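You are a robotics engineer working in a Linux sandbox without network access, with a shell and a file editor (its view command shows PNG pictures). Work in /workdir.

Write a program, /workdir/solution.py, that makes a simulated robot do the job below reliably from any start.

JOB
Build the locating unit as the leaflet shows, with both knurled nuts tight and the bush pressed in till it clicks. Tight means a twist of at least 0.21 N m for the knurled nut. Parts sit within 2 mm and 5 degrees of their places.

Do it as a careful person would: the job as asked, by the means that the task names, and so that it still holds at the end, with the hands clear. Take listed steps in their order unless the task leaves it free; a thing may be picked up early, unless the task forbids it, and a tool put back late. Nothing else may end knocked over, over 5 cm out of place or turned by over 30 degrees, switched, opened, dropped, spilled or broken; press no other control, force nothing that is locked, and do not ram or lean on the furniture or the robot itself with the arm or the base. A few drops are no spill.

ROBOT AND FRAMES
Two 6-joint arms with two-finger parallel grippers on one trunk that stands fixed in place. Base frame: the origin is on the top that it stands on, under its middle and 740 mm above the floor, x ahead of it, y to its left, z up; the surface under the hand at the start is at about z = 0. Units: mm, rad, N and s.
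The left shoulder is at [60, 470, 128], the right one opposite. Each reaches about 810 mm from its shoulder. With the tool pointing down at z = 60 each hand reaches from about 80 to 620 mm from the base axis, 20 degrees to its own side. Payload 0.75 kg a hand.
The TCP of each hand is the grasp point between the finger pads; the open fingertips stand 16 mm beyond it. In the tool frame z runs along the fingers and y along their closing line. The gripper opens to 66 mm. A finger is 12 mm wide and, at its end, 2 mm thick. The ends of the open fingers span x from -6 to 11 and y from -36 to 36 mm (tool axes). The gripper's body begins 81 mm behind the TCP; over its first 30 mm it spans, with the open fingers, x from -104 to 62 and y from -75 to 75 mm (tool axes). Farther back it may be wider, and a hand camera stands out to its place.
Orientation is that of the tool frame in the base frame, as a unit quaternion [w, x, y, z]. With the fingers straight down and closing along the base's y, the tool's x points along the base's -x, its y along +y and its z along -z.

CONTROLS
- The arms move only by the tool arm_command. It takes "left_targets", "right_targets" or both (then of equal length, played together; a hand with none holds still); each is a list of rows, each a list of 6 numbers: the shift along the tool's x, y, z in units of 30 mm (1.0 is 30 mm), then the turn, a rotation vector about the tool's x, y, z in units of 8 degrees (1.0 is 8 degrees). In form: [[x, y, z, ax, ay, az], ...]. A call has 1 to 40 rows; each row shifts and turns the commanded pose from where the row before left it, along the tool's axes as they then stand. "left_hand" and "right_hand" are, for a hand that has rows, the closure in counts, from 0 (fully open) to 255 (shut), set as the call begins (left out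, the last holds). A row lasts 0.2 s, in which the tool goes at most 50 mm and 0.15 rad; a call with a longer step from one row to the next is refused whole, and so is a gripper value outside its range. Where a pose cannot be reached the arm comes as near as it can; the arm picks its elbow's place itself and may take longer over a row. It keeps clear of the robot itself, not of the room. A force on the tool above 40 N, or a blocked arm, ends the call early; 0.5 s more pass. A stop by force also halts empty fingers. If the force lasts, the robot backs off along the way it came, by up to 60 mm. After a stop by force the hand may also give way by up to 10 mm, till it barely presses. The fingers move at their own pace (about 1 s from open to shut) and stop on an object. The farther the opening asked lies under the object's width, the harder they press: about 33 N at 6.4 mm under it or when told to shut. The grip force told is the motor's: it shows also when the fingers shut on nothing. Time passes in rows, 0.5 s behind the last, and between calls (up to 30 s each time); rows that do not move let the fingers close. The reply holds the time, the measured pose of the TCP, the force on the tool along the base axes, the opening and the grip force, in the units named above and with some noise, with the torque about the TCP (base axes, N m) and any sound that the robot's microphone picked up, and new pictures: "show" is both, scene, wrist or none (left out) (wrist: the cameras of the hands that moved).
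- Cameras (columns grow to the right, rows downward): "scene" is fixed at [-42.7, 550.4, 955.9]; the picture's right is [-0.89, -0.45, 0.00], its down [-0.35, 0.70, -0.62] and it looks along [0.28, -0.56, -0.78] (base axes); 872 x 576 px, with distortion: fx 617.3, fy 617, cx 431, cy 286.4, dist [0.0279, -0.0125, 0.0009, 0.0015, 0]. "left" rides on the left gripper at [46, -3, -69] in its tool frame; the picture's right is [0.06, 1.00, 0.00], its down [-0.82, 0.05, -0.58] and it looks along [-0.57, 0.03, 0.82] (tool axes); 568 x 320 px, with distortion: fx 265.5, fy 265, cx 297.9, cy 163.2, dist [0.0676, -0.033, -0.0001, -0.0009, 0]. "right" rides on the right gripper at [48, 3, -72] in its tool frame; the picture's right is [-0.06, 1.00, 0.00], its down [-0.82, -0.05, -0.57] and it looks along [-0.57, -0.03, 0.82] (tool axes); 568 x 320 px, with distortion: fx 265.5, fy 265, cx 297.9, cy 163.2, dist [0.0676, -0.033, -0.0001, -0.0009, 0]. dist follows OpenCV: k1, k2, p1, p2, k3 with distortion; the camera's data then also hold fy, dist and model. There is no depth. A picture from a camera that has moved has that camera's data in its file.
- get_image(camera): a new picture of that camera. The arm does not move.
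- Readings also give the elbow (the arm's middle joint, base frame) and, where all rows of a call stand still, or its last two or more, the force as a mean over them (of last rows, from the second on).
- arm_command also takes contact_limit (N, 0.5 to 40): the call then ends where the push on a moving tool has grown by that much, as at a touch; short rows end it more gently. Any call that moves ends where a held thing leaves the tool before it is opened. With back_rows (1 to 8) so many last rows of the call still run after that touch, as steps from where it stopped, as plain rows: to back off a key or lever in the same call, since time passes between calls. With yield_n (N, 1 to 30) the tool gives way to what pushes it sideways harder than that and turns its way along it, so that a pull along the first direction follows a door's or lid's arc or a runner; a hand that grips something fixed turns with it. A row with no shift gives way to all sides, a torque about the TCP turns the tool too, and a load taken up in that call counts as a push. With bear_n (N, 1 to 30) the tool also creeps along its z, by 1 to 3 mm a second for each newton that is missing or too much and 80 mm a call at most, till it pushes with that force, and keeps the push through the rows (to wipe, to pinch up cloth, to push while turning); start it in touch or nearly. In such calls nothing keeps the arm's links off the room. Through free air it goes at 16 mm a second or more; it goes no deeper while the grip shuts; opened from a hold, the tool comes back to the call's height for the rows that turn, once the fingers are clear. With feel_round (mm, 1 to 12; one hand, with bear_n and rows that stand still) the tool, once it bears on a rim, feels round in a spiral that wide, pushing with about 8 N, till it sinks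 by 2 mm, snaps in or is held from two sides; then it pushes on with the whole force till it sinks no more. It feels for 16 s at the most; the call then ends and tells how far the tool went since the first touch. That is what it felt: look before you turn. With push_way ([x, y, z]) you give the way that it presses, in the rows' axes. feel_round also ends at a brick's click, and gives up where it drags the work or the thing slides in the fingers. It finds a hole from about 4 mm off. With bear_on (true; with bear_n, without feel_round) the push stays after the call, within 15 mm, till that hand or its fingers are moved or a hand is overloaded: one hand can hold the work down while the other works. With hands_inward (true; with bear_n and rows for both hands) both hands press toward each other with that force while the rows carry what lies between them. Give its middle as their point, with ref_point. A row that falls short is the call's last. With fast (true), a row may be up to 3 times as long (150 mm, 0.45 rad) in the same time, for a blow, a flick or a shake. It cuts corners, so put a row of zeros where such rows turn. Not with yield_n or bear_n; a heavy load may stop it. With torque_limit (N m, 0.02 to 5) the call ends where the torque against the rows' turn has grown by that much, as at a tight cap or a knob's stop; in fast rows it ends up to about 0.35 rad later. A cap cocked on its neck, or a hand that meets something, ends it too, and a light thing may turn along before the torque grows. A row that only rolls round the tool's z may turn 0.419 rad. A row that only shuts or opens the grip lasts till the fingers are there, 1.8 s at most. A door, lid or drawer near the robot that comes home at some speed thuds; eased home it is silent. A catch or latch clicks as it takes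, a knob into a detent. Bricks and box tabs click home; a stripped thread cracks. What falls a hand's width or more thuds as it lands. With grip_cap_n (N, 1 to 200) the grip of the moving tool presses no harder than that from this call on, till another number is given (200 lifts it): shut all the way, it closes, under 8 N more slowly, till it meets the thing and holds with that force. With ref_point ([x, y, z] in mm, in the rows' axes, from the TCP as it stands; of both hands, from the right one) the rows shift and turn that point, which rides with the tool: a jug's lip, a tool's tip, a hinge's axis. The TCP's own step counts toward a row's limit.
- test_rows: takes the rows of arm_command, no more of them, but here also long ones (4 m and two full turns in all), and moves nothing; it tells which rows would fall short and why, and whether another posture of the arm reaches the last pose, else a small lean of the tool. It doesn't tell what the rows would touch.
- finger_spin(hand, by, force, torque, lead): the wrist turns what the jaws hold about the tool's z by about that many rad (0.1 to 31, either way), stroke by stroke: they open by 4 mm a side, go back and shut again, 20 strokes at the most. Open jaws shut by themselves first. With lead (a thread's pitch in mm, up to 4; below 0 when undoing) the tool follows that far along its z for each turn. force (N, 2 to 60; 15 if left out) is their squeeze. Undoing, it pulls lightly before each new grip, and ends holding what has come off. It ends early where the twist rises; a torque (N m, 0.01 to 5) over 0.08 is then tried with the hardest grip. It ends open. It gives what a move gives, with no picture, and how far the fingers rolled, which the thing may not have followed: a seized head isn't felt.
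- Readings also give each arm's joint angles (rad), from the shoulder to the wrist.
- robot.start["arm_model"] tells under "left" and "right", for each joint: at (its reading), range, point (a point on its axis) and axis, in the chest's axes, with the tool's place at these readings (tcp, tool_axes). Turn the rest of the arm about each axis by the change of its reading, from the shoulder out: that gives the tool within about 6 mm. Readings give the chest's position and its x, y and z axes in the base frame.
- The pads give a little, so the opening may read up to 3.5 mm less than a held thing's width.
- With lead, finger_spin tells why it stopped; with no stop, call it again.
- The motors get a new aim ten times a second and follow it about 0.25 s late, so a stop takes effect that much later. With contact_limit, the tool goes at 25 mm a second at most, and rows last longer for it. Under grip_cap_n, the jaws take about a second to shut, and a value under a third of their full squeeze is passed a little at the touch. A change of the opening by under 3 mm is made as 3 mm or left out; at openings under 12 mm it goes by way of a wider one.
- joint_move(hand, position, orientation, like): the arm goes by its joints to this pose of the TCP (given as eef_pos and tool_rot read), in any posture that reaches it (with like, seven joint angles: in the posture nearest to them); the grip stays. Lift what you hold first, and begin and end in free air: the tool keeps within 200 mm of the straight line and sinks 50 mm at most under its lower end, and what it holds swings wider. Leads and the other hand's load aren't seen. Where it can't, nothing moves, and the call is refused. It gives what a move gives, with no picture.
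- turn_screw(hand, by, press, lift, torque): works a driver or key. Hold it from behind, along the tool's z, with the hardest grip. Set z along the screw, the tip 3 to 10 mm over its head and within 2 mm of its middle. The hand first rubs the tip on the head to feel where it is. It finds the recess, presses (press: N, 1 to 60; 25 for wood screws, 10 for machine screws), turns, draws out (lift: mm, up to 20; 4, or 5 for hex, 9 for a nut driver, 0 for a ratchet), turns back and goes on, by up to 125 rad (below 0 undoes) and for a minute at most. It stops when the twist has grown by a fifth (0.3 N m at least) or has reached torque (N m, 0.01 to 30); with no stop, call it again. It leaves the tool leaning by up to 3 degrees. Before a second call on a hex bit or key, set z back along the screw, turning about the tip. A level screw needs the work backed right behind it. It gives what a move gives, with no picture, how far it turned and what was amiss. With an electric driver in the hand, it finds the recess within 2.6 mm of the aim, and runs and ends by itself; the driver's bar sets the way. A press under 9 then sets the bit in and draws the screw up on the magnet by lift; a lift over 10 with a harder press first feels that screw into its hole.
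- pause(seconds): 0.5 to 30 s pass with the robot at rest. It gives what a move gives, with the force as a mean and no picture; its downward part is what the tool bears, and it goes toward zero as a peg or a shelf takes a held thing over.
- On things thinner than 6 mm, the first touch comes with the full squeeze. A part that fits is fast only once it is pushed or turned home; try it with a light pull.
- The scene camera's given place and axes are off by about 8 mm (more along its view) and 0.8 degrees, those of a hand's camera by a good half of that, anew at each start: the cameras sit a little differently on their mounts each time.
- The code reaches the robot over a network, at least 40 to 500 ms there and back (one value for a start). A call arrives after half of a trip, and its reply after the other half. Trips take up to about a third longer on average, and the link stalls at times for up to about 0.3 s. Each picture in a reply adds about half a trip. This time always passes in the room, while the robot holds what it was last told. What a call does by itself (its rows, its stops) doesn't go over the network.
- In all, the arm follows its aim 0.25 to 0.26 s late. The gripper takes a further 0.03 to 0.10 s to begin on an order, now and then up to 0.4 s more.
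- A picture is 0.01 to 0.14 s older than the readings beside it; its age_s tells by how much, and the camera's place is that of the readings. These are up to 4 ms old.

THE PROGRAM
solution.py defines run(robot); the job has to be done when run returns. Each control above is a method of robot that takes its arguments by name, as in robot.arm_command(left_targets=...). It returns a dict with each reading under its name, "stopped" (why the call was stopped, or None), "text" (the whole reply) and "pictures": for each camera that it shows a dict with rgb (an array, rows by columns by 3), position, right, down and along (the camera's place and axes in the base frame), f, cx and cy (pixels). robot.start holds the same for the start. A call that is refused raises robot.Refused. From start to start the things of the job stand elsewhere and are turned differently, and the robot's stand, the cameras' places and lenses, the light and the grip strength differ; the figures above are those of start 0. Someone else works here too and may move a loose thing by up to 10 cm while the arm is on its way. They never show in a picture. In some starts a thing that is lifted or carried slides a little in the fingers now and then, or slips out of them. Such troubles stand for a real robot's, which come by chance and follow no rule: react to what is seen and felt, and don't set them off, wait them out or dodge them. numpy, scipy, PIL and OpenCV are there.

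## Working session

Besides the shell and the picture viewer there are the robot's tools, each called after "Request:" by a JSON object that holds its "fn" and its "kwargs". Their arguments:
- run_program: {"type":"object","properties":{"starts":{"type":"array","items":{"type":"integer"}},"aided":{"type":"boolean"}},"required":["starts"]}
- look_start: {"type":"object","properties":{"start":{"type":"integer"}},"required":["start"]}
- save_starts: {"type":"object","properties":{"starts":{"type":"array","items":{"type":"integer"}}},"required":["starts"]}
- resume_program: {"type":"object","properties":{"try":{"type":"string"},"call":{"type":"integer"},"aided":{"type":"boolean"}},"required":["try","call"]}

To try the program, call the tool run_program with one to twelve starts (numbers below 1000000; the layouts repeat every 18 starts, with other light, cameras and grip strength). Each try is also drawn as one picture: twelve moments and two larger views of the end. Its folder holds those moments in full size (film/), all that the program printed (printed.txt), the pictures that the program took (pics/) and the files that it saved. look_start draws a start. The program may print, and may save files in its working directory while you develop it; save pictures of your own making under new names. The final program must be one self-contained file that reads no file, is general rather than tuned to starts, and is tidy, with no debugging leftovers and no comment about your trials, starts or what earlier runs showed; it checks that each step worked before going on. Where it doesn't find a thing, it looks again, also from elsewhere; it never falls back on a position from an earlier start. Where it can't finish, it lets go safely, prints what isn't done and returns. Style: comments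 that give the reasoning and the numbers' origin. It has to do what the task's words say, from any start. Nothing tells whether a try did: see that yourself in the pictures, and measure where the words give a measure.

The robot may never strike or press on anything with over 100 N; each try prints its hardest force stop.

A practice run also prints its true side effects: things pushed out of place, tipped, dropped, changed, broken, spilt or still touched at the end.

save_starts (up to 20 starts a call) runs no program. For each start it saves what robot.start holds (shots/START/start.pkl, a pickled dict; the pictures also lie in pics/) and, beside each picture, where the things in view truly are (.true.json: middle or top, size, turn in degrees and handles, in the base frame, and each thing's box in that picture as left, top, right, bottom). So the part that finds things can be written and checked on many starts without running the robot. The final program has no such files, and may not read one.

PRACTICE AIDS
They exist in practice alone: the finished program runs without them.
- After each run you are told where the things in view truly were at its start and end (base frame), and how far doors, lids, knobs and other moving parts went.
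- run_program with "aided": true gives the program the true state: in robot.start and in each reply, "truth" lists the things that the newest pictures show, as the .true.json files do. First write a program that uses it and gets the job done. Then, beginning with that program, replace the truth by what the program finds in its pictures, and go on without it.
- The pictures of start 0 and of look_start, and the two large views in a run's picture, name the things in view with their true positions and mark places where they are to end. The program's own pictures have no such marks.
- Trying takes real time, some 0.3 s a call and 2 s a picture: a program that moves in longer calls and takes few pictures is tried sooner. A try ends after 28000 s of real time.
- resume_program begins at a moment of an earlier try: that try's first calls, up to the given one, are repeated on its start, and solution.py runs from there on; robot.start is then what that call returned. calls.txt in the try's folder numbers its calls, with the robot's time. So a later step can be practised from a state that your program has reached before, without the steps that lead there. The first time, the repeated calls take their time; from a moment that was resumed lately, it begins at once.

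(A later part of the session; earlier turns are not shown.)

```bash
cd /workdir; export OMP_NUM_THREADS=1 OPENBLAS_NUM_THREADS=1; export PYTHONPATH=$PYTHONPATH:/workdir/dev; python dev/lg.py 016_start5 265 293 left nut | cut -c1-260; cat dev/lg.py; cat dev/harness.py; cat dev/cfg.py
```

```text
265 838 arm_comm [38, 0.2, 255] [288.9, 139.0, 106.4] F [-0.6, 0.6, 0.0] T [-0.18, 0.07, 0.03] w 28.2 27.6 q6 -2.786  [([290.0, 148.0, 91.0], 161.0, 0), ([257.0, -190.0, 32.0], 95.0, 0)]
266 842 arm_comm [19, 94] [288.9, 138.3, 106.6] F [1.8, -4.0, 2.6] T [0.35, 0.15, -0.03] w 41.2 0.0 q6 2.806  [([290.0, 148.0, 91.0], 160.0, 0), ([257.0, -190.0, 32.0], 95.0, 0)]
267 848 arm_comm [38, 0.2, 255] [288.2, 141.8, 105.7] F [-1.4, 2.1, 0.8] T [-0.21, -0.24, -0.17] w 28.8 28.4 q6 -0.607 stopped in row 24 (left hand): the torque grew by the amount asked; the commanded pose is now the measured one [([290.0, 148.0, 90.0], -37.0,
268 850 arm_comm [2] [288.2, 141.8, 105.7] F [-0.5, 1.1, -0.3] T [-0.25, -0.1, 0.38] w 28.8 28.0 q6 -0.613  [([290.0, 148.0, 90.0], -37.0, 0), ([257.0, -190.0, 32.0], 95.0, 0)]
269 850 arm_comm [2] [288.4, 142.5, 105.6] F [-3.0, 5.3, -0.4] T [-0.23, -0.17, 0.36] w 28.8 28.4 q6 -0.668  [([290.0, 148.0, 90.0], -38.0, 0), ([257.0, -190.0, 32.0], 95.0, 0)]
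270 851 arm_comm [2] [288.8, 143.0, 105.5] F [1.0, -0.3, 6.8] T [-0.06, -0.13, 0.21] w 28.5 28.2 q6 -0.728  [([290.0, 148.0, 90.0], -38.0, 0), ([257.0, -190.0, 32.0], 95.0, 0)]
271 852 arm_comm [2] [289.1, 143.5, 105.4] F [0.0, 1.9, 2.5] T [0.0, 0.02, 0.22] w 28.2 28.2 q6 -0.777  [([290.0, 148.0, 90.0], -38.0, 0), ([257.0, -190.0, 32.0], 95.0, 0)]
272 853 arm_comm [2] [289.5, 144.0, 105.4] F [1.6, 0.9, 5.6] T [0.12, 0.07, 0.29] w 27.9 28.2 q6 -0.827  [([290.0, 148.0, 90.0], -38.0, 0), ([257.0, -190.0, 32.0], 95.0, 0)]
273 854 arm_comm [2] [290.1, 144.4, 105.5] F [0.5, 1.6, 3.7] T [0.13, 0.08, 0.35] w 27.9 28.3 q6 -0.869  [([290.0, 148.0, 90.0], -38.0, 0), ([257.0, -190.0, 32.0], 95.0, 0)]
274 855 arm_comm [2] [290.5, 144.9, 105.5] F [0.4, 1.4, 2.9] T [-0.14, -0.09, 0.41] w 27.9 27.6 q6 -0.92  [([290.0, 148.0, 90.0], -39.0, 0), ([257.0, -190.0, 32.0], 95.0, 0)]
275 856 arm_comm [2] [290.7, 145.2, 105.6] F [1.5, 2.3, 1.7] T [0.18, 0.13, 0.39] w 27.9 28.2 q6 -0.965  [([290.0, 148.0, 90.0], -40.0, 0), ([257.0, -190.0, 32.0], 95.0, 0)]
276 857 arm_comm [2] [291.7, 146.0, 105.6] F [1.6, 2.8, 2.4] T [0.41, 0.27, 0.14] w 27.3 27.8 q6 -1.03  [([290.0, 148.0, 90.0], -40.0, 0), ([257.0, -190.0, 32.0], 95.0, 0)]
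277 858 arm_comm [2] [292.2, 146.6, 105.3] F [2.2, 3.0, 3.5] T [0.4, -0.02, 0.15] w 27.0 27.6 q6 -1.082  [([290.0, 148.0, 90.0], -40.0, 0), ([257.0, -190.0, 32.0], 95.0, 0)]
278 859 arm_comm [1, 94] [288.6, 142.9, 105.4] F [2.2, -2.3, 0.9] T [0.39, 0.11, 0.03] w 41.9 0.1 q6 -1.091  [([290.0, 148.0, 90.0], -40.0, 0), ([257.0, -190.0, 32.0], 95.0, 0)]
279 861 arm_comm [9] [288.4, 142.4, 137.2] F [0.4, -0.2, -8.9] T [-0.31, -0.15, 0.04] w 41.9 0.0 q6 -1.093  [([290.0, 148.0, 90.0], -40.0, 0), ([257.0, -190.0, 32.0], 95.0, 0)]
280 862 joint_mo [] [288.2, 142.3, 136.4] F [0.6, 0.1, 4.3] T [0.0, 0.01, -0.01] w 41.9 0.0 q6 -1.093  [([290.0, 148.0, 90.0], -40.0, 0), ([257.0, -190.0, 32.0], 95.0, 0)]
281 869 arm_comm [31, 94] [289.1, 137.7, 136.9] F [3.3, -5.5, 1.4] T [0.19, 0.04, 0.0] w 41.9 0.1 q6 2.63  [([290.0, 148.0, 90.0], -40.0, 0), ([257.0, -190.0, 32.0], 95.0, 0)]
282 872 arm_comm [11, 94] [288.4, 139.1, 108.7] F [0.2, -1.2, 5.7] T [0.25, 0.24, 0.03] w 41.9 0.2 q6 2.634  [([290.0, 148.0, 90.0], -40.0, 0), ([257.0, -190.0, 32.0], 95.0, 0)]
283 873 arm_comm [3] [288.1, 139.4, 101.6] F [1.0, -0.3, 5.0] T [0.17, 0.22, 0.04] w 41.9 0.1 q6 2.634  [([290.0, 148.0, 90.0], -40.0, 0), ([257.0, -190.0, 32.0], 95.0, 0)]
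284 876 arm_comm [36, 0.2, 255] [267.0, 143.8, 101.1] F [-6.3, 6.2, 10.3] T [-0.34, 0.0, 0.04] w 0.0 14.3 q6 0.873 stops so far: 1, the hardest at 41 N / stopped in row 14 (left hand): the force on the tool passed its limit at 41 N (the readings are from after
285 877 arm_comm [1, 217] [268.2, 142.8, 101.0] F [-2.8, 1.7, 0.8] T [0.32, 0.13, -0.02] w 9.9 0.2 q6 0.869 stops so far: 1, the hardest at 41 N [([290.0, 148.0, 90.0], -48.0, 0), ([257.0, -190.0, 32.0], 95.0, 0)]
286 879 arm_comm [8] [269.7, 142.8, 132.7] F [0.2, -0.3, -8.5] T [-0.33, -0.13, 0.01] w 9.9 0.1 q6 0.874 stops so far: 1, the hardest at 41 N [([290.0, 148.0, 90.0], -48.0, 0), ([257.0, -190.0, 32.0], 95.0, 0)]
287 880 joint_mo [] [269.7, 142.7, 132.1] F [-1.0, 0.6, 3.2] T [0.03, 0.0, -0.02] w 9.9 0.0 q6 0.874 stops so far: 1, the hardest at 41 N [([290.0, 148.0, 90.0], -48.0, 0), ([257.0, -190.0, 32.0], 95.0, 0)]
288 882 arm_comm [6, 2] [253.5, 142.3, 175.8] F [5.3, -13.1, 3.0] T [0.29, 0.18, 0.08] w 65.7 0.1 q6 1.337 stops so far: 1, the hardest at 41 N [([290.0, 148.0, 90.0], -48.0, 0), ([257.0, -190.0, 32.0], 95.0, 0)]
289 888 arm_comm [23, 94] [288.1, 139.6, 136.4] F [-7.5, 11.3, -2.6] T [0.05, -0.07, -0.05] w 41.5 0.0 q6 2.644 stops so far: 1, the hardest at 41 N [([290.0, 148.0, 90.0], -48.0, 0), ([257.0, -190.0, 32.0], 95.0, 0)]
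290 890 arm_comm [11, 94] [288.7, 138.8, 106.8] F [0.4, -1.6, 6.0] T [0.26, 0.31, 0.05] w 41.5 0.1 q6 2.639 stops so far: 1, the hardest at 41 N [([290.0, 148.0, 90.0], -48.0, 0), ([257.0, -190.0, 32.0], 95.0, 0)]
291 891 arm_comm [3] [288.3, 139.7, 102.1] F [0.8, -1.4, 5.5] T [0.27, 0.18, 0.05] w 41.5 0.0 q6 2.639 stops so far: 1, the hardest at 41 N [([290.0, 148.0, 90.0], -48.0, 0), ([257.0, -190.0, 32.0], 95.0, 0)]
292 895 arm_comm [36, 0.2, 255] [267.2, 146.7, 100.8] F [0.0, 0.7, -0.5] T [0.15, 0.05, -0.04] w 0.0 20.9 q6 0.649 stops so far: 1, the hardest at 41 N / stopped in row 15 (left hand): the held thing left the tool; the commanded pose is now the measured one [(
293 896 arm_comm [1, 217] [267.6, 147.0, 100.9] F [-3.2, 5.2, -1.8] T [-0.29, -0.11, -0.01] w 9.9 0.1 q6 0.651 stops so far: 1, the hardest at 41 N [([290.0, 148.0, 90.0], -48.0, 0), ([257.0, -190.0, 32.0], 95.0, 0)]
import sys,glob; sys.path.insert(0,'/workdir/dev')
import harness as H, numpy as np,re
# lg.py RUN from to hand [kind]
L=H.load(glob.glob(f'/workdir/runs/{sys.argv[1]}*')[0]); a,b,h=int(sys.argv[2]),int(sys.argv[3]),sys.argv[4]
for n,name,kw,r in L:
    if a<=n<=b:
        k={x:(len(y) if 'targets' in x else y) for x,y in kw.items() if x not in('show','like','position','orientation','hand')}
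        if isinstance(r,str): print(n,name,k,r); continue
        if h+'_eef_pos' not in r: print(n,name,r['text'][:200]); continue
        odd=[l for l in r['text'].split('\n') if not re.match(r'(time_s|left|right|chest|truth)',l)]
        T=r.get('truth') or []; T=T.get('things',[]) if isinstance(T,dict) else T
        t=[(t['centre'],t['yaw'],t['tilt']) for t in T if len(sys.argv)>5 and sys.argv[5] in t['name']]
        print(n,'%.0f'%r['time_s'],name[:8],list(k.values()),r[h+'_eef_pos'],'F',r[h+'_contact_force'],'T',r[h+'_wrist_torque'],'w',r[h+'_width'],r[h+'_finger_force'],'q6',r[h+'_joint angles'][6],' / '.join(odd)[:230],t or '')
"""dev harness: logs every call, draws overlays, keeps checkpoints for resume_program"""
import os, re, sys, time, pickle, traceback, builtins
os.environ['OMP_NUM_THREADS']='1'
import numpy as np, cv2
import S, dbg, cfg
cv2.setNumThreads(1)
try:
    import threadpoolctl; threadpoolctl.threadpool_limits(1)
except Exception: pass
G=dict(n=0,job=None,view=None,truth={},t=0,out='.')
def pack(r):
    r=dict(r)
    if 'pictures' in r: r['pictures']={k:dict(p,rgb=cv2.imencode('.png',p['rgb'])[1]) for k,p in r['pictures'].items()}
    return r
def unpack(r):
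    r=dict(r)
    if 'pictures' in r: r['pictures']={k:dict(p,rgb=cv2.imdecode(p['rgb'],1)) for k,p in r['pictures'].items()}
    return r
def load(folder):
    out=[]
    with open(folder+'/log.pkl','rb') as f:
        while True:
            try: out.append(pickle.load(f))
            except Exception: return out
def flush_view():
    if G['view'] is None or G['job'] is None: return
    n,v=G['view']; G['view']=None; W=G['job'].world; cam=v.camera.pose; items=[]
    for t in W.things:
        if t.kind and len(t.shape.fixed_edges): items.append((t.shape,S.inverse(cam)@t.pose,(0,255,0) if t.parent is not None and t.parent.kind is None else (255,0,255),W.solids(cam,[t])))
    im=dbg.overlay(S,v,items,2); cv2.putText(im,str(n),(6,24),0,.8,(255,255,0),2)
    os.makedirs(G['out']+'/ov',exist_ok=True); cv2.imwrite(f"{G['out']}/ov/{n:04d}.jpg",im[:,:,::-1],[1,88])
class Proxy:
    def __init__(s,robot):
        s._r=robot; s.start=robot.start; s.Refused=robot.Refused; s._f=open('log.pkl','ab'); s._log('start',{},robot.start)
    def _log(s,name,kw,r):
        pickle.dump((G['n'],name,kw,pack(r) if isinstance(r,dict) else r),s._f); s._f.flush()
        if isinstance(r,dict):
            G['t']=r.get('time_s',G['t']); G['last']=r
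            if r.get('truth'): G['truth']=r['truth']
    def __getattr__(s,name):
        def call(**kw):
            flush_view(); G['n']+=1
            try: r=getattr(s._r,name)(**kw)
            except s.Refused as e: s._log(name,kw,str(e)); print('REFUSED',name,e); raise
            s._log(name,kw,r)
            odd=[l for l in r['text'].split('\n') if not re.match(r'(time_s|left|right|chest|truth|stops so far)',l)]
            if (odd or r.get('stopped')) and name!='test_rows': print('   !!',name,r.get('stopped'),' / '.join(odd)[:400])
            return r
        return call
    def __reduce__(s): return (type(None),())
class Replay(Proxy):
    def __init__(s,log,n=0):
        s._l={e[0]:e for e in log}; s.start=unpack(log[0][3]); s.Refused=type('Refused',(Exception,),{}); G['n']=n
    def __getattr__(s,name):
        def call(**kw):
            flush_view(); G['n']+=1
            if G['n'] not in s._l or s._l[G['n']][1]!=name: raise SystemExit(f"replay ends at {G['n']}")
            r=s._l[G['n']][3]
            if isinstance(r,str): raise s.Refused(r)
            if kw.get('show')=='wrist' and not r['pictures']: raise SystemExit(f"replay diverges at {G['n']}")
            G['t']=r.get('time_s',G['t']); G['last']=r
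            if r.get('truth'): G['truth']=r['truth']
            return unpack(r)
        return call
def checkpoint(tag):
    job=G['job']; os.makedirs(G['out']+'/ck',exist_ok=True)
    for a in job.arms: a.reply={k:v for k,v in a.reply.items() if k!='pictures'}
    pickle.dump(job,open(f"{G['out']}/ck/{G['n']}.pkl",'wb')); print('== checkpoint',tag)
def fresh(t):
    sh=t.shape
    if isinstance(sh,S.Toppled): return min(S.TOPPLED[t.kind],key=lambda x:abs(x.own[2,2]-sh.own[2,2]))
    if t.kind=='dowel' and t.parent is None and abs(t.pose[2,3]-5)<2: return S.KEPT['dowel','board'][0]
    return S.SHAPES[t.kind]
def restore(path,robot):
    job=pickle.load(open(path,'rb'))
    for a in job.arms: a.robot=robot
    for t in job.world.things:
        if t.kind: t.shape=fresh(t)
    G['job']=job; return job
def truth_of(kind):
    T=G['truth']; T=T.get('things',[]) if isinstance(T,dict) else T
    return [(t['centre'],t['yaw'],t['tilt'],t['foot_top_z']) for t in T if t['name']==dbg.NAMES.get(kind,kind)]
def report(job,start):
    T=dbg.truths(start%18); out=[]
    for t in job.world.things:
        if t.kind and t.kind!='rails':
            tt=T.get(dbg.NAMES.get(t.kind,t.kind))
            e=min((t.pose[:3,3]-(*x['centre'][:2],x['foot_top_z'][0]) for x in tt),key=np.linalg.norm) if tt else None
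            out.append(f"{t.kind}{'@' if e is None else ' '}{','.join('%.0f'%x for x in (t.pose[:3,3] if e is None else e))}")
    print(' ',' | '.join(out),'MISSING',job.missing(S.WANTED))
    for a in job.arms: print(' ',a.hand,np.degrees(a.joints.offsets).round(1),a.camera.local[:3,3].round(1))
def install():
    if G.get('installed'): return
    G['installed']=True
    real=builtins.print
    vf=open(G['out']+'/verbose.txt','a')
    def stamped(*a,**k):
        s=' '.join(map(str,a)); real(f"[{G['n']} {G['t']:.0f}s]",s,file=vf,flush=True)
        if G.get('loud') or not s.startswith((' ','==')): real(f"[{G['n']}]",s[:200 if 'Traceback' not in s else 3000],flush=True)
    S.print=stamped; globals()['print']=stamped
    view=S.Arm._view
    def _view(s,r): v=view(s,r); G['view']=(G['n'],v); return v
    S.Arm._view=_view
    init=S.Job.__init__
    def _init(s,r): init(s,r); G['job']=s
    S.Job.__init__=_init
    cfg.install(sys.modules[__name__])
def run(robot):
    install(); G['start']=int(os.getcwd().split('start')[-1].split('_')[0]); t0=time.process_time()
    try: cfg.main(sys.modules[__name__],Proxy(robot))
    except Exception: print(traceback.format_exc())
    flush_view(); print('cpu %.0f s'%(time.process_time()-t0))
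import S, numpy as np, traceback
RESUME=None   # path of a checkpoint
UPTO=99
def install(H):
    do=S.Job.do
    def _do(s,step):
        H.checkpoint(step.kind); do(s,step)
        t=min(H.truth_of(step.kind),key=lambda t:np.linalg.norm(np.array(t[0][:2])-step.part.pose[:2,3]),default=None)
        H.print('   TRUTH',step.kind,t,'seat',s.seat(step)[:3,3].round(1))
    S.Job.do=_do
def main(H,robot):
    job=H.restore(RESUME,robot) if RESUME else S.Job(robot)
    try:
        if RESUME: H.G['n']=int(RESUME.split('/')[-1][:-4])
        else: job.prepare(); H.report(job,H.G['start']); H.print('prepared at %.0f s'%H.G['t'],job.missing(S.WANTED))
        for step in job.steps[:UPTO]:
            if not step.done: job.do(step)
        H.checkpoint('end'); H.print('ALL DONE at %.0f s'%H.G['t'])
    except (S.Trouble,S.Stuck) as e: H.print('STOPPED',e)
    job.leave()
```

```bash
cd /workdir; for s in 1 2 3 6 9 10 14 15 16 17; do echo "== $s"; grep -E "twist|!!|nut:" runs/016_start$s/verbose.txt | grep -v "twist [-0-9.]* q6 2.[78]. w" | cut -c1-110 | head -42; done
```

```text
== 1
[109 402s]    !! arm_command stopped in row 14 (left hand): the held thing left the tool; the commanded pose i
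[303 728s]   nut: right arm, lean 0, cost 6.2, shift 0.0 by way of the top
[305 740s] nut: it is not where it was
[309 752s]   nut: right arm, lean 0, cost 6.4, shift 0.0 by way of the top
[322 788s]   nut: left arm, lean 0, cost 0.6, shift 0.0 
[351 903s]    !! arm_command stopped in row 24 (left hand): the torque grew by the amount asked; the commanded
[351 903s]     twist -0.22 q6 0.69 w 28.3 rise 0.2
[352 904s]     twist 0.29 q6 0.705 goal 0.739 w 28.3
[353 906s]     twist 0.29 q6 0.750 goal 0.789 w 28.3
[354 907s]     twist 0.33 q6 0.801 goal 0.839 w 28.3
[355 908s]     twist 0.35 q6 0.849 goal 0.889 w 28.3
[356 909s]     twist 0.40 q6 0.897 goal 0.939 w 28.3
[357 910s]     twist 0.42 q6 0.940 goal 0.989 w 28.3
[358 911s]     twist 0.46 q6 0.992 goal 1.039 w 28.3
[361 916s]   nut: right arm, lean 0, cost 6.1, shift 0.0 by way of the top
[375 957s]   nut: left arm, lean 0, cost 0.6, shift 0.0 
[405 1076s]    !! arm_command stopped in row 24 (left hand): the torque grew by the amount asked; the commande
[405 1076s]     twist -0.24 q6 0.65 w 29.1 rise 0.2
[406 1077s]     twist 0.38 q6 0.653 goal 0.697 w 29.1
[407 1078s]     twist 0.33 q6 0.709 goal 0.747 w 29.1
[408 1079s]     twist 0.32 q6 0.764 goal 0.797 w 29.1
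[409 1081s]     twist 0.28 q6 0.811 goal 0.847 w 29.1
[410 1082s]     twist 0.08 q6 0.875 goal 0.897 w 28.6
[411 1083s]     twist 0.08 q6 0.925 goal 0.947 w 28.3
[418 1102s]    !! arm_command stopped in row 13 (left hand): the force on the tool passed its limit at 40 N (t
[418 1102s]     twist 0.01 q6 -1.12 w 0.0 rise 0.0
[418 1102s] nut: the fingers have lost it
[426 1122s]    !! arm_command stopped in row 13 (left hand): the held thing left the tool; the commanded pose 
[426 1122s]     twist -0.02 q6 -0.89 w 0.0 rise 0.0
[426 1122s] nut: the fingers have lost it
[434 1142s]    !! arm_command stopped in row 13 (left hand): the force on the tool passed its limit at 40 N (t
[434 1142s]     twist -0.03 q6 -1.12 w 0.0 rise 0.0
[434 1142s] nut: the fingers have lost it
[442 1163s]    !! arm_command stopped in row 15 (left hand): the held thing left the tool; the commanded pose 
[442 1163s]     twist 0.05 q6 -0.55 w 0.0 rise 0.0
[442 1163s] nut: the fingers have lost it
[450 1183s]    !! arm_command stopped in row 12 (left hand): the held thing left the tool; the commanded pose 
[450 1183s]     twist -0.04 q6 -1.22 w 0.0 rise 0.0
[450 1183s] nut: the fingers have lost it
[458 1203s]    !! arm_command stopped in row 13 (left hand): the force on the tool passed its limit at 40 N (t
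[458 1203s]     twist -0.02 q6 -1.10 w 0.0 rise 0.0
[458 1203s] nut: the fingers have lost it
== 2
[207 650s]   nut: right arm, lean 0, cost 5.9, shift 0.0 by way of the top
[220 684s]   nut: left arm, lean 0, cost 0.7, shift 0.0 
[250 802s]    !! arm_command stopped in row 21 (left hand): the torque grew by the amount asked; the commanded
[250 802s]     twist -0.21 q6 0.20 w 28.3 rise 0.3
[251 803s]     twist 0.34 q6 0.216 goal 0.253 w 28.3
[252 804s]     twist 0.36 q6 0.258 goal 0.303 w 28.3
[253 805s]     twist 0.46 q6 0.307 goal 0.353 w 28.3
[254 806s]     twist 0.48 q6 0.357 goal 0.403 w 28.3
[257 811s]   nut: right arm, lean -5, cost 7.0, shift 0.0 by way of the top
[271 849s]   nut: left arm, lean 0, cost 0.7, shift 0.0 
[300 957s]    !! arm_command stopped in row 26 (left hand): the torque grew by the amount asked; the commanded
[300 957s]     twist -0.31 q6 0.95 w 28.3 rise 0.2
[301 958s]     twist 0.28 q6 0.955 goal 0.999 w 28.3
[302 959s]     twist 0.41 q6 0.999 goal 1.049 w 28.3
[303 960s]     twist 0.36 q6 1.055 goal 1.099 w 28.3
[304 961s]     twist 0.48 q6 1.097 goal 1.149 w 28.3
[305 962s]     twist 0.51 q6 1.140 goal 1.199 w 28.3
[336 1043s]    !! arm_command None heard: snap
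== 3
[200 637s]   nut: right arm, lean 0, cost 1.3, shift 0.0 
[226 734s]    !! arm_command stopped in row 23 (right hand): the torque grew by the amount asked; the commande
[226 734s]     twist -0.24 q6 0.51 w 28.3 rise 0.2
[227 735s]     twist 0.34 q6 0.526 goal 0.560 w 28.3
[228 736s]     twist 0.31 q6 0.570 goal 0.610 w 28.3
[229 737s]     twist 0.35 q6 0.618 goal 0.660 w 28.3
[230 738s]     twist 0.39 q6 0.666 goal 0.710 w 28.3
[231 739s]     twist 0.47 q6 0.714 goal 0.760 w 28.3
[234 745s]   nut: right arm, lean 0, cost 0.4, shift 0.0 
[260 845s]    !! arm_command stopped in row 24 (right hand): the torque grew by the amount asked; the commande
[260 845s]     twist -0.25 q6 0.62 w 28.4 rise 0.2
[261 846s]     twist 0.35 q6 0.627 goal 0.669 w 28.3
[262 847s]     twist 0.42 q6 0.673 goal 0.719 w 28.3
[263 848s]     twist 0.44 q6 0.718 goal 0.769 w 28.3
[294 914s]    !! arm_command None heard: snap
== 6
[204 630s]   nut: right arm, lean 0, cost 5.9, shift 0.0 by way of the top
[206 640s] nut: it is not where it was
[210 652s]   nut: right arm, lean 0, cost 5.9, shift 0.0 by way of the top
[223 684s]   nut: left arm, lean 0, cost 0.6, shift 0.0 
[249 788s]    !! arm_command stopped in row 23 (left hand): the torque grew by the amount asked; the commanded
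[249 788s]     twist -0.27 q6 0.47 w 28.3 rise 0.2
[250 789s]     twist 0.26 q6 0.470 goal 0.515 w 28.3
[251 790s]     twist 0.34 q6 0.523 goal 0.565 w 28.3
[252 791s]     twist 0.46 q6 0.558 goal 0.615 w 28.3
[253 792s]     twist 0.45 q6 0.614 goal 0.665 w 28.3
[256 796s]   nut: right arm, lean 0, cost 1.4, shift 0.0 
[291 922s]    !! arm_command stopped in row 35 (right hand): the force on the tool passed its limit at 42 N (t
[291 922s]     twist -0.08 q6 2.33 w 0.0 rise 0.0
[291 922s] nut: the fingers have lost it
[299 948s]    !! arm_command stopped in row 16 (right hand): the force on the tool passed its limit at 60 N (t
[299 948s]     twist -0.04 q6 -0.66 w 0.0 rise 0.0
[299 948s] nut: the fingers have lost it
[307 965s]    !! arm_command stopped in row 9 (right hand): the held thing left the tool; the commanded pose i
[307 965s]     twist -0.03 q6 -1.58 w 0.0 rise 0.0
[307 965s] nut: the fingers have lost it
[315 988s]    !! arm_command stopped in row 16 (right hand): the force on the tool passed its limit at 61 N (t
[315 988s]     twist -0.00 q6 -0.51 w 0.0 rise 0.0
[315 988s] nut: the fingers have lost it
[323 1005s]    !! arm_command stopped in row 9 (right hand): the torque grew by the amount asked; the commande
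[323 1005s]     twist -0.07 q6 -1.66 w 0.0 rise 0.0
[323 1005s] nut: the fingers have lost it
[331 1026s]    !! arm_command stopped in row 17 (right hand): the force on the tool passed its limit at 60 N (
[331 1026s]     twist -0.05 q6 -0.58 w 0.0 rise 0.0
[331 1026s] nut: the fingers have lost it
[339 1043s]    !! arm_command stopped in row 8 (right hand): the torque grew by the amount asked; the commande
[339 1043s]     twist 0.07 q6 -1.81 w 26.4 rise 0.0
[340 1044s]     twist 0.24 q6 -1.794 goal -1.761 w 25.7
[341 1046s]    !! arm_command stopped in row 2 (right hand): the held thing left the tool; the commanded pose 
[341 1046s] nut: the right arm was stopped: stopped in row 2 (right hand): the held thing left the tool; the c
[349 1068s]    !! arm_command stopped in row 15 (right hand): the force on the tool passed its limit at 55 N (
[349 1068s]     twist -0.01 q6 -0.77 w 0.0 rise 0.0
[349 1068s] nut: the fingers have lost it
[357 1088s]    !! arm_command stopped in row 16 (right hand): the force on the tool passed its limit at 60 N (
[357 1088s]     twist -0.06 q6 -0.63 w 0.0 rise 0.0
[357 1088s] nut: the fingers have lost it
[365 1108s]    !! arm_command stopped in row 16 (right hand): the force on the tool passed its limit at 60 N (
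[365 1108s]     twist -0.04 q6 -0.60 w 0.0 rise 0.0
== 9
[215 728s]   nut: right arm, lean 0, cost 5.8, shift 0.0 by way of the top
[228 760s]   nut: left arm, lean 0, cost 0.6, shift 0.0 
[273 914s]    !! arm_command stopped in row 15 (left hand): the force on the tool passed its limit at 58 N (th
[273 914s]     twist -0.01 q6 -0.97 w 0.0 rise 0.0
[273 914s] nut: the fingers have lost it
[281 933s]    !! arm_command stopped in row 14 (left hand): the force on the tool passed its limit at 44 N (th
[281 933s]     twist -0.03 q6 -1.02 w 0.0 rise 0.0
[281 933s] nut: the fingers have lost it
[289 954s]    !! arm_command stopped in row 15 (left hand): the force on the tool passed its limit at 44 N (th
[289 954s]     twist -0.01 q6 -0.94 w 0.0 rise 0.0
[289 954s] nut: the fingers have lost it
[297 973s]    !! arm_command stopped in row 14 (left hand): the force on the tool passed its limit at 40 N (th
[297 973s]     twist -0.07 q6 -1.04 w 3.6 rise 0.0
[297 973s] nut: the fingers have lost it
[305 993s]    !! arm_command stopped in row 14 (left hand): the force on the tool passed its limit at 40 N (th
[305 993s]     twist -0.07 q6 -1.06 w 3.9 rise 0.0
[305 993s] nut: the fingers have lost it
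[313 1013s]    !! arm_command stopped in row 14 (left hand): the force on the tool passed its limit at 40 N (t
[313 1013s]     twist -0.10 q6 -1.05 w 3.6 rise 0.0
[313 1013s] nut: the fingers have lost it
[321 1033s]    !! arm_command stopped in row 15 (left hand): the force on the tool passed its limit at 44 N (t
[321 1033s]     twist -0.06 q6 -0.94 w 0.0 rise 0.0
[321 1033s] nut: the fingers have lost it
[329 1053s]    !! arm_command stopped in row 15 (left hand): the held thing left the tool; the commanded pose 
[329 1053s]     twist 0.01 q6 -0.63 w 0.0 rise 0.0
[329 1053s] nut: the fingers have lost it
[337 1072s]    !! arm_command stopped in row 15 (left hand): the force on the tool passed its limit at 50 N (t
[337 1072s]     twist -0.03 q6 -0.87 w 0.0 rise 0.0
[337 1072s] nut: the fingers have lost it
[345 1091s]    !! arm_command stopped in row 15 (left hand): the force on the tool passed its limit at 40 N (t
[345 1091s]     twist 0.19 q6 -0.94 w 0.0 rise 0.0
[345 1091s] nut: the fingers have lost it
[353 1110s]    !! arm_command stopped in row 15 (left hand): the force on the tool passed its limit at 44 N (t
[353 1110s]     twist 0.02 q6 -0.92 w 0.0 rise 0.0
[353 1110s] nut: the fingers have lost it
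== 10
[204 685s]   nut: right arm, lean -5, cost 6.5, shift 0.0 by way of the top
[213 708s]    !! arm_command stopped in row 5 (right hand): the held thing left the tool; the commanded pose i
[213 708s] nut: the right arm was stopped: stopped in row 5 (right hand): the held thing left the tool; the co
[218 722s]   nut: right arm, lean -5, cost 6.5, shift 0.0 by way of the top
[231 759s]   nut: left arm, lean 0, cost 0.5, shift 0.0 
[260 880s]    !! arm_command stopped in row 23 (left hand): the torque grew by the amount asked; the commanded
[260 880s]     twist -0.19 q6 0.43 w 28.1 rise 0.3
[261 881s]     twist 0.28 q6 0.437 goal 0.476 w 28.1
[262 882s]     twist 0.35 q6 0.485 goal 0.526 w 28.1
[263 883s]     twist 0.38 q6 0.531 goal 0.576 w 28.1
[264 884s]     twist 0.36 q6 0.579 goal 0.626 w 28.5
[265 886s]     twist 0.41 q6 0.634 goal 0.676 w 28.5
[266 887s]     twist 0.43 q6 0.685 goal 0.726 w 28.5
[267 888s]     twist 0.19 q6 0.744 goal 0.776 w 28.1
[268 889s]     twist 0.25 q6 0.795 goal 0.826 w 28.1
[269 890s]     twist 0.22 q6 0.842 goal 0.876 w 27.7
[270 891s]     twist 0.31 q6 0.886 goal 0.926 w 27.7
[273 896s]   nut: right arm, lean 0, cost 1.6, shift 0.0 
[299 1002s]    !! arm_command stopped in row 25 (right hand): the torque grew by the amount asked; the command
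[299 1002s]     twist -0.19 q6 0.74 w 28.1 rise 0.2
[300 1003s]     twist 0.31 q6 0.748 goal 0.787 w 28.1
[301 1004s]     twist 0.28 q6 0.802 goal 0.837 w 28.1
[302 1006s]     twist 0.41 q6 0.843 goal 0.887 w 28.1
[303 1007s]     twist 0.41 q6 0.890 goal 0.937 w 28.1
[304 1008s]     twist 0.41 q6 0.948 goal 0.987 w 28.5
[305 1009s]     twist 0.39 q6 0.992 goal 1.037 w 28.5
[306 1010s]     twist 0.13 q6 1.065 goal 1.087 w 28.1
[307 1011s]     twist 0.14 q6 1.114 goal 1.137 w 28.1
[314 1031s]    !! arm_command stopped in row 15 (right hand): the force on the tool passed its limit at 50 N (
[314 1031s]     twist -0.01 q6 -0.86 w 0.0 rise 0.0
[314 1031s] nut: the fingers have lost it
[322 1049s]    !! arm_command stopped in row 13 (right hand): the held thing left the tool; the commanded pose
[322 1049s]     twist -0.01 q6 -0.88 w 0.0 rise 0.0
[322 1049s] nut: the fingers have lost it
[330 1068s]    !! arm_command stopped in row 17 (right hand): the force on the tool passed its limit at 60 N (
[330 1068s]     twist -0.03 q6 -0.57 w 0.0 rise 0.0
[330 1068s] nut: the fingers have lost it
[338 1087s]    !! arm_command stopped in row 15 (right hand): the force on the tool passed its limit at 46 N (
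[338 1087s]     twist -0.04 q6 -0.86 w 0.0 rise 0.0
[338 1087s] nut: the fingers have lost it
[346 1106s]    !! arm_command stopped in row 18 (right hand): the force on the tool passed its limit at 60 N (
[346 1106s]     twist -0.00 q6 -0.37 w 0.0 rise 0.0
== 14
[191 602s]   nut: right arm, lean -15, cost 6.8, shift 0.0 by way of the top
[204 635s]   nut: left arm, lean 0, cost 0.3, shift 0.0 
[235 758s]    !! arm_command stopped in row 32 (left hand): the force on the tool passed its limit at 53 N (th
[235 758s]     twist -0.07 q6 2.07 w 0.0 rise 0.0
[235 758s] nut: the fingers have lost it
[243 779s]    !! arm_command stopped in row 14 (left hand): the force on the tool passed its limit at 42 N (th
[243 779s]     twist -0.03 q6 -1.01 w 0.0 rise 0.0
[243 779s] nut: the fingers have lost it
[251 797s]    !! arm_command stopped in row 14 (left hand): the force on the tool passed its limit at 44 N (th
[251 797s]     twist -0.10 q6 -0.93 w 3.9 rise 0.0
[251 797s] nut: the fingers have lost it
[259 815s]    !! arm_command stopped in row 16 (left hand): the force on the tool passed its limit at 59 N (th
[259 815s]     twist -0.02 q6 -0.66 w 0.0 rise 0.0
[259 815s] nut: the fingers have lost it
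[267 833s]    !! arm_command stopped in row 16 (left hand): the force on the tool passed its limit at 59 N (th
[267 833s]     twist -0.01 q6 -0.58 w 0.0 rise 0.0
[267 833s] nut: the fingers have lost it
[275 851s]    !! arm_command stopped in row 16 (left hand): the force on the tool passed its limit at 58 N (th
[275 851s]     twist -0.07 q6 -0.59 w 0.0 rise 0.0
[275 851s] nut: the fingers have lost it
[283 869s]    !! arm_command stopped in row 16 (left hand): the held thing left the tool; the commanded pose i
[283 869s]     twist -0.06 q6 -0.60 w 0.0 rise 0.0
[283 869s] nut: the fingers have lost it
[291 887s]    !! arm_command stopped in row 14 (left hand): the force on the tool passed its limit at 41 N (th
[291 887s]     twist -0.07 q6 -0.99 w 0.0 rise 0.0
[291 887s] nut: the fingers have lost it
[299 906s]    !! arm_command stopped in row 16 (left hand): the force on the tool passed its limit at 59 N (th
[299 906s]     twist -0.05 q6 -0.61 w 0.0 rise 0.0
[299 906s] nut: the fingers have lost it
[307 924s]    !! arm_command stopped in row 17 (left hand): the force on the tool passed its limit at 60 N (th
[307 924s]     twist -0.04 q6 -0.53 w 0.0 rise 0.0
[307 924s] nut: the fingers have lost it
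[315 942s]    !! arm_command stopped in row 16 (left hand): the force on the tool passed its limit at 58 N (th
[315 942s]     twist -0.03 q6 -0.64 w 0.0 rise 0.0
[315 942s] nut: the fingers have lost it
== 15
[209 662s]   nut: right arm, lean 0, cost 6.0, shift 0.0 by way of the top
[222 695s]   nut: left arm, lean 0, cost 0.7, shift 0.0 
[252 809s]    !! arm_command stopped in row 24 (left hand): the torque grew by the amount asked; the commanded
[252 809s]     twist -0.18 q6 0.54 w 28.5 rise 0.3
[253 810s]     twist 0.34 q6 0.554 goal 0.588 w 28.5
[254 811s]     twist 0.43 q6 0.596 goal 0.638 w 28.7
[255 812s]     twist 0.40 q6 0.650 goal 0.688 w 28.7
[256 813s]     twist 0.13 q6 0.716 goal 0.738 w 28.3
[257 814s]     twist 0.23 q6 0.762 goal 0.788 w 28.1
[258 815s]     twist 0.23 q6 0.807 goal 0.838 w 27.9
[259 816s]     twist 0.24 q6 0.859 goal 0.888 w 27.7
[260 817s]     twist 0.38 q6 0.905 goal 0.938 w 27.7
[261 818s]     twist 0.38 q6 0.948 goal 0.988 w 27.7
[262 819s]     twist 0.06 q6 1.017 goal 1.038 w 27.4
[263 820s]     twist 0.25 q6 1.055 goal 1.088 w 27.2
[264 821s]     twist 0.30 q6 1.107 goal 1.138 w 26.8
[265 822s]     twist -0.03 q6 1.177 goal 1.188 w 26.0
[266 823s]     twist 0.07 q6 1.219 goal 1.238 w 25.5
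[273 842s]    !! arm_command stopped in row 14 (left hand): the held thing left the tool; the commanded pose i
[273 842s]     twist -0.03 q6 -0.84 w 0.0 rise 0.0
[273 842s] nut: the fingers have lost it
[281 862s]    !! arm_command stopped in row 17 (left hand): the force on the tool passed its limit at 60 N (th
[281 862s]     twist -0.07 q6 -0.40 w 0.0 rise 0.0
[281 862s] nut: the fingers have lost it
[289 881s]    !! arm_command stopped in row 13 (left hand): the force on the tool passed its limit at 40 N (th
[289 881s]     twist -0.06 q6 -1.07 w 4.2 rise 0.0
[289 881s] nut: the fingers have lost it
[297 900s]    !! arm_command stopped in row 15 (left hand): the held thing left the tool; the commanded pose i
[297 900s]     twist -0.05 q6 -0.53 w 0.0 rise 0.0
[297 900s] nut: the fingers have lost it
[305 920s]    !! arm_command stopped in row 15 (left hand): the held thing left the tool; the commanded pose i
[305 920s]     twist -0.05 q6 -0.55 w 0.0 rise 0.0
[305 920s] nut: the fingers have lost it
[313 939s]    !! arm_command stopped in row 13 (left hand): the force on the tool passed its limit at 41 N (th
[313 939s]     twist -0.07 q6 -1.01 w 3.4 rise 0.0
[313 939s] nut: the fingers have lost it
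[321 958s]    !! arm_command stopped in row 14 (left hand): the force on the tool passed its limit at 40 N (th
[321 958s]     twist -0.26 q6 -0.89 w 15.2 rise 0.0
[321 958s] nut: the fingers have lost it
[329 976s]    !! arm_command stopped in row 13 (left hand): the force on the tool passed its limit at 41 N (th
[329 976s]     twist -0.04 q6 -1.02 w 4.4 rise 0.0
[329 976s] nut: the fingers have lost it
== 16
[207 690s]   nut: left arm, lean -10, cost 6.9, shift 0.0 by way of the top
[221 736s]   nut: left arm, lean 0, cost 0.2, shift 0.0 
[249 838s]    !! arm_command stopped in row 24 (left hand): the torque grew by the amount asked; the commanded
[249 838s]     twist -0.16 q6 0.64 w 28.5 rise 0.2
[250 838s]     twist 0.39 q6 0.648 goal 0.693 w 28.5
[251 840s]     twist 0.41 q6 0.705 goal 0.743 w 28.5
[252 841s]     twist 0.47 q6 0.752 goal 0.793 w 28.5
[255 845s]   nut: right arm, lean -20, cost 7.4, shift 0.0 by way of the top
[269 888s]   nut: left arm, lean 0, cost 0.3, shift 0.0 
[300 1003s]    !! arm_command stopped in row 28 (left hand): the torque grew by the amount asked; the commande
[300 1003s]     twist -0.34 q6 1.14 w 28.3 rise 0.1
[301 1004s]     twist 0.26 q6 1.142 goal 1.188 w 28.2
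[302 1005s]     twist 0.39 q6 1.191 goal 1.238 w 28.3
[303 1006s]     twist 0.43 q6 1.233 goal 1.288 w 28.3
[304 1007s]     twist 0.47 q6 1.283 goal 1.338 w 28.3
[331 1081s]    !! arm_command None heard: snap
== 17
[153 444s]    !! arm_command stopped in row 3 (left hand): the force on the tool passed its limit at 40 N (the
[215 602s]   nut: right arm, lean 0, cost 5.8, shift 0.0 by way of the top
[228 634s]   nut: left arm, lean 0, cost 0.6, shift 0.0 
[257 744s]    !! arm_command stopped in row 24 (left hand): the torque grew by the amount asked; the commanded
[257 744s]     twist -0.28 q6 0.64 w 28.3 rise 0.2
[258 745s]     twist 0.29 q6 0.648 goal 0.688 w 28.3
[259 746s]     twist 0.32 q6 0.693 goal 0.738 w 28.3
[260 747s]     twist 0.41 q6 0.744 goal 0.788 w 28.3
[261 748s]     twist 0.36 q6 0.790 goal 0.838 w 28.3
[262 749s]     twist 0.48 q6 0.835 goal 0.888 w 28.3
[263 750s]     twist 0.46 q6 0.884 goal 0.938 w 28.3
[266 755s]   nut: right arm, lean 0, cost 1.3, shift 0.0 
[297 866s]    !! arm_command stopped in row 23 (right hand): the torque grew by the amount asked; the commande
[297 866s]     twist -0.19 q6 0.48 w 28.3 rise 0.2
[298 867s]     twist 0.39 q6 0.488 goal 0.530 w 28.3
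[299 868s]     twist 0.44 q6 0.537 goal 0.580 w 28.3
[300 868s]     twist 0.53 q6 0.580 goal 0.630 w 28.3
[332 944s]    !! arm_command None heard: snap
[342 966s]    !! arm_command stopped in row 5 (left hand): the held thing left the tool; the commanded pose is
```

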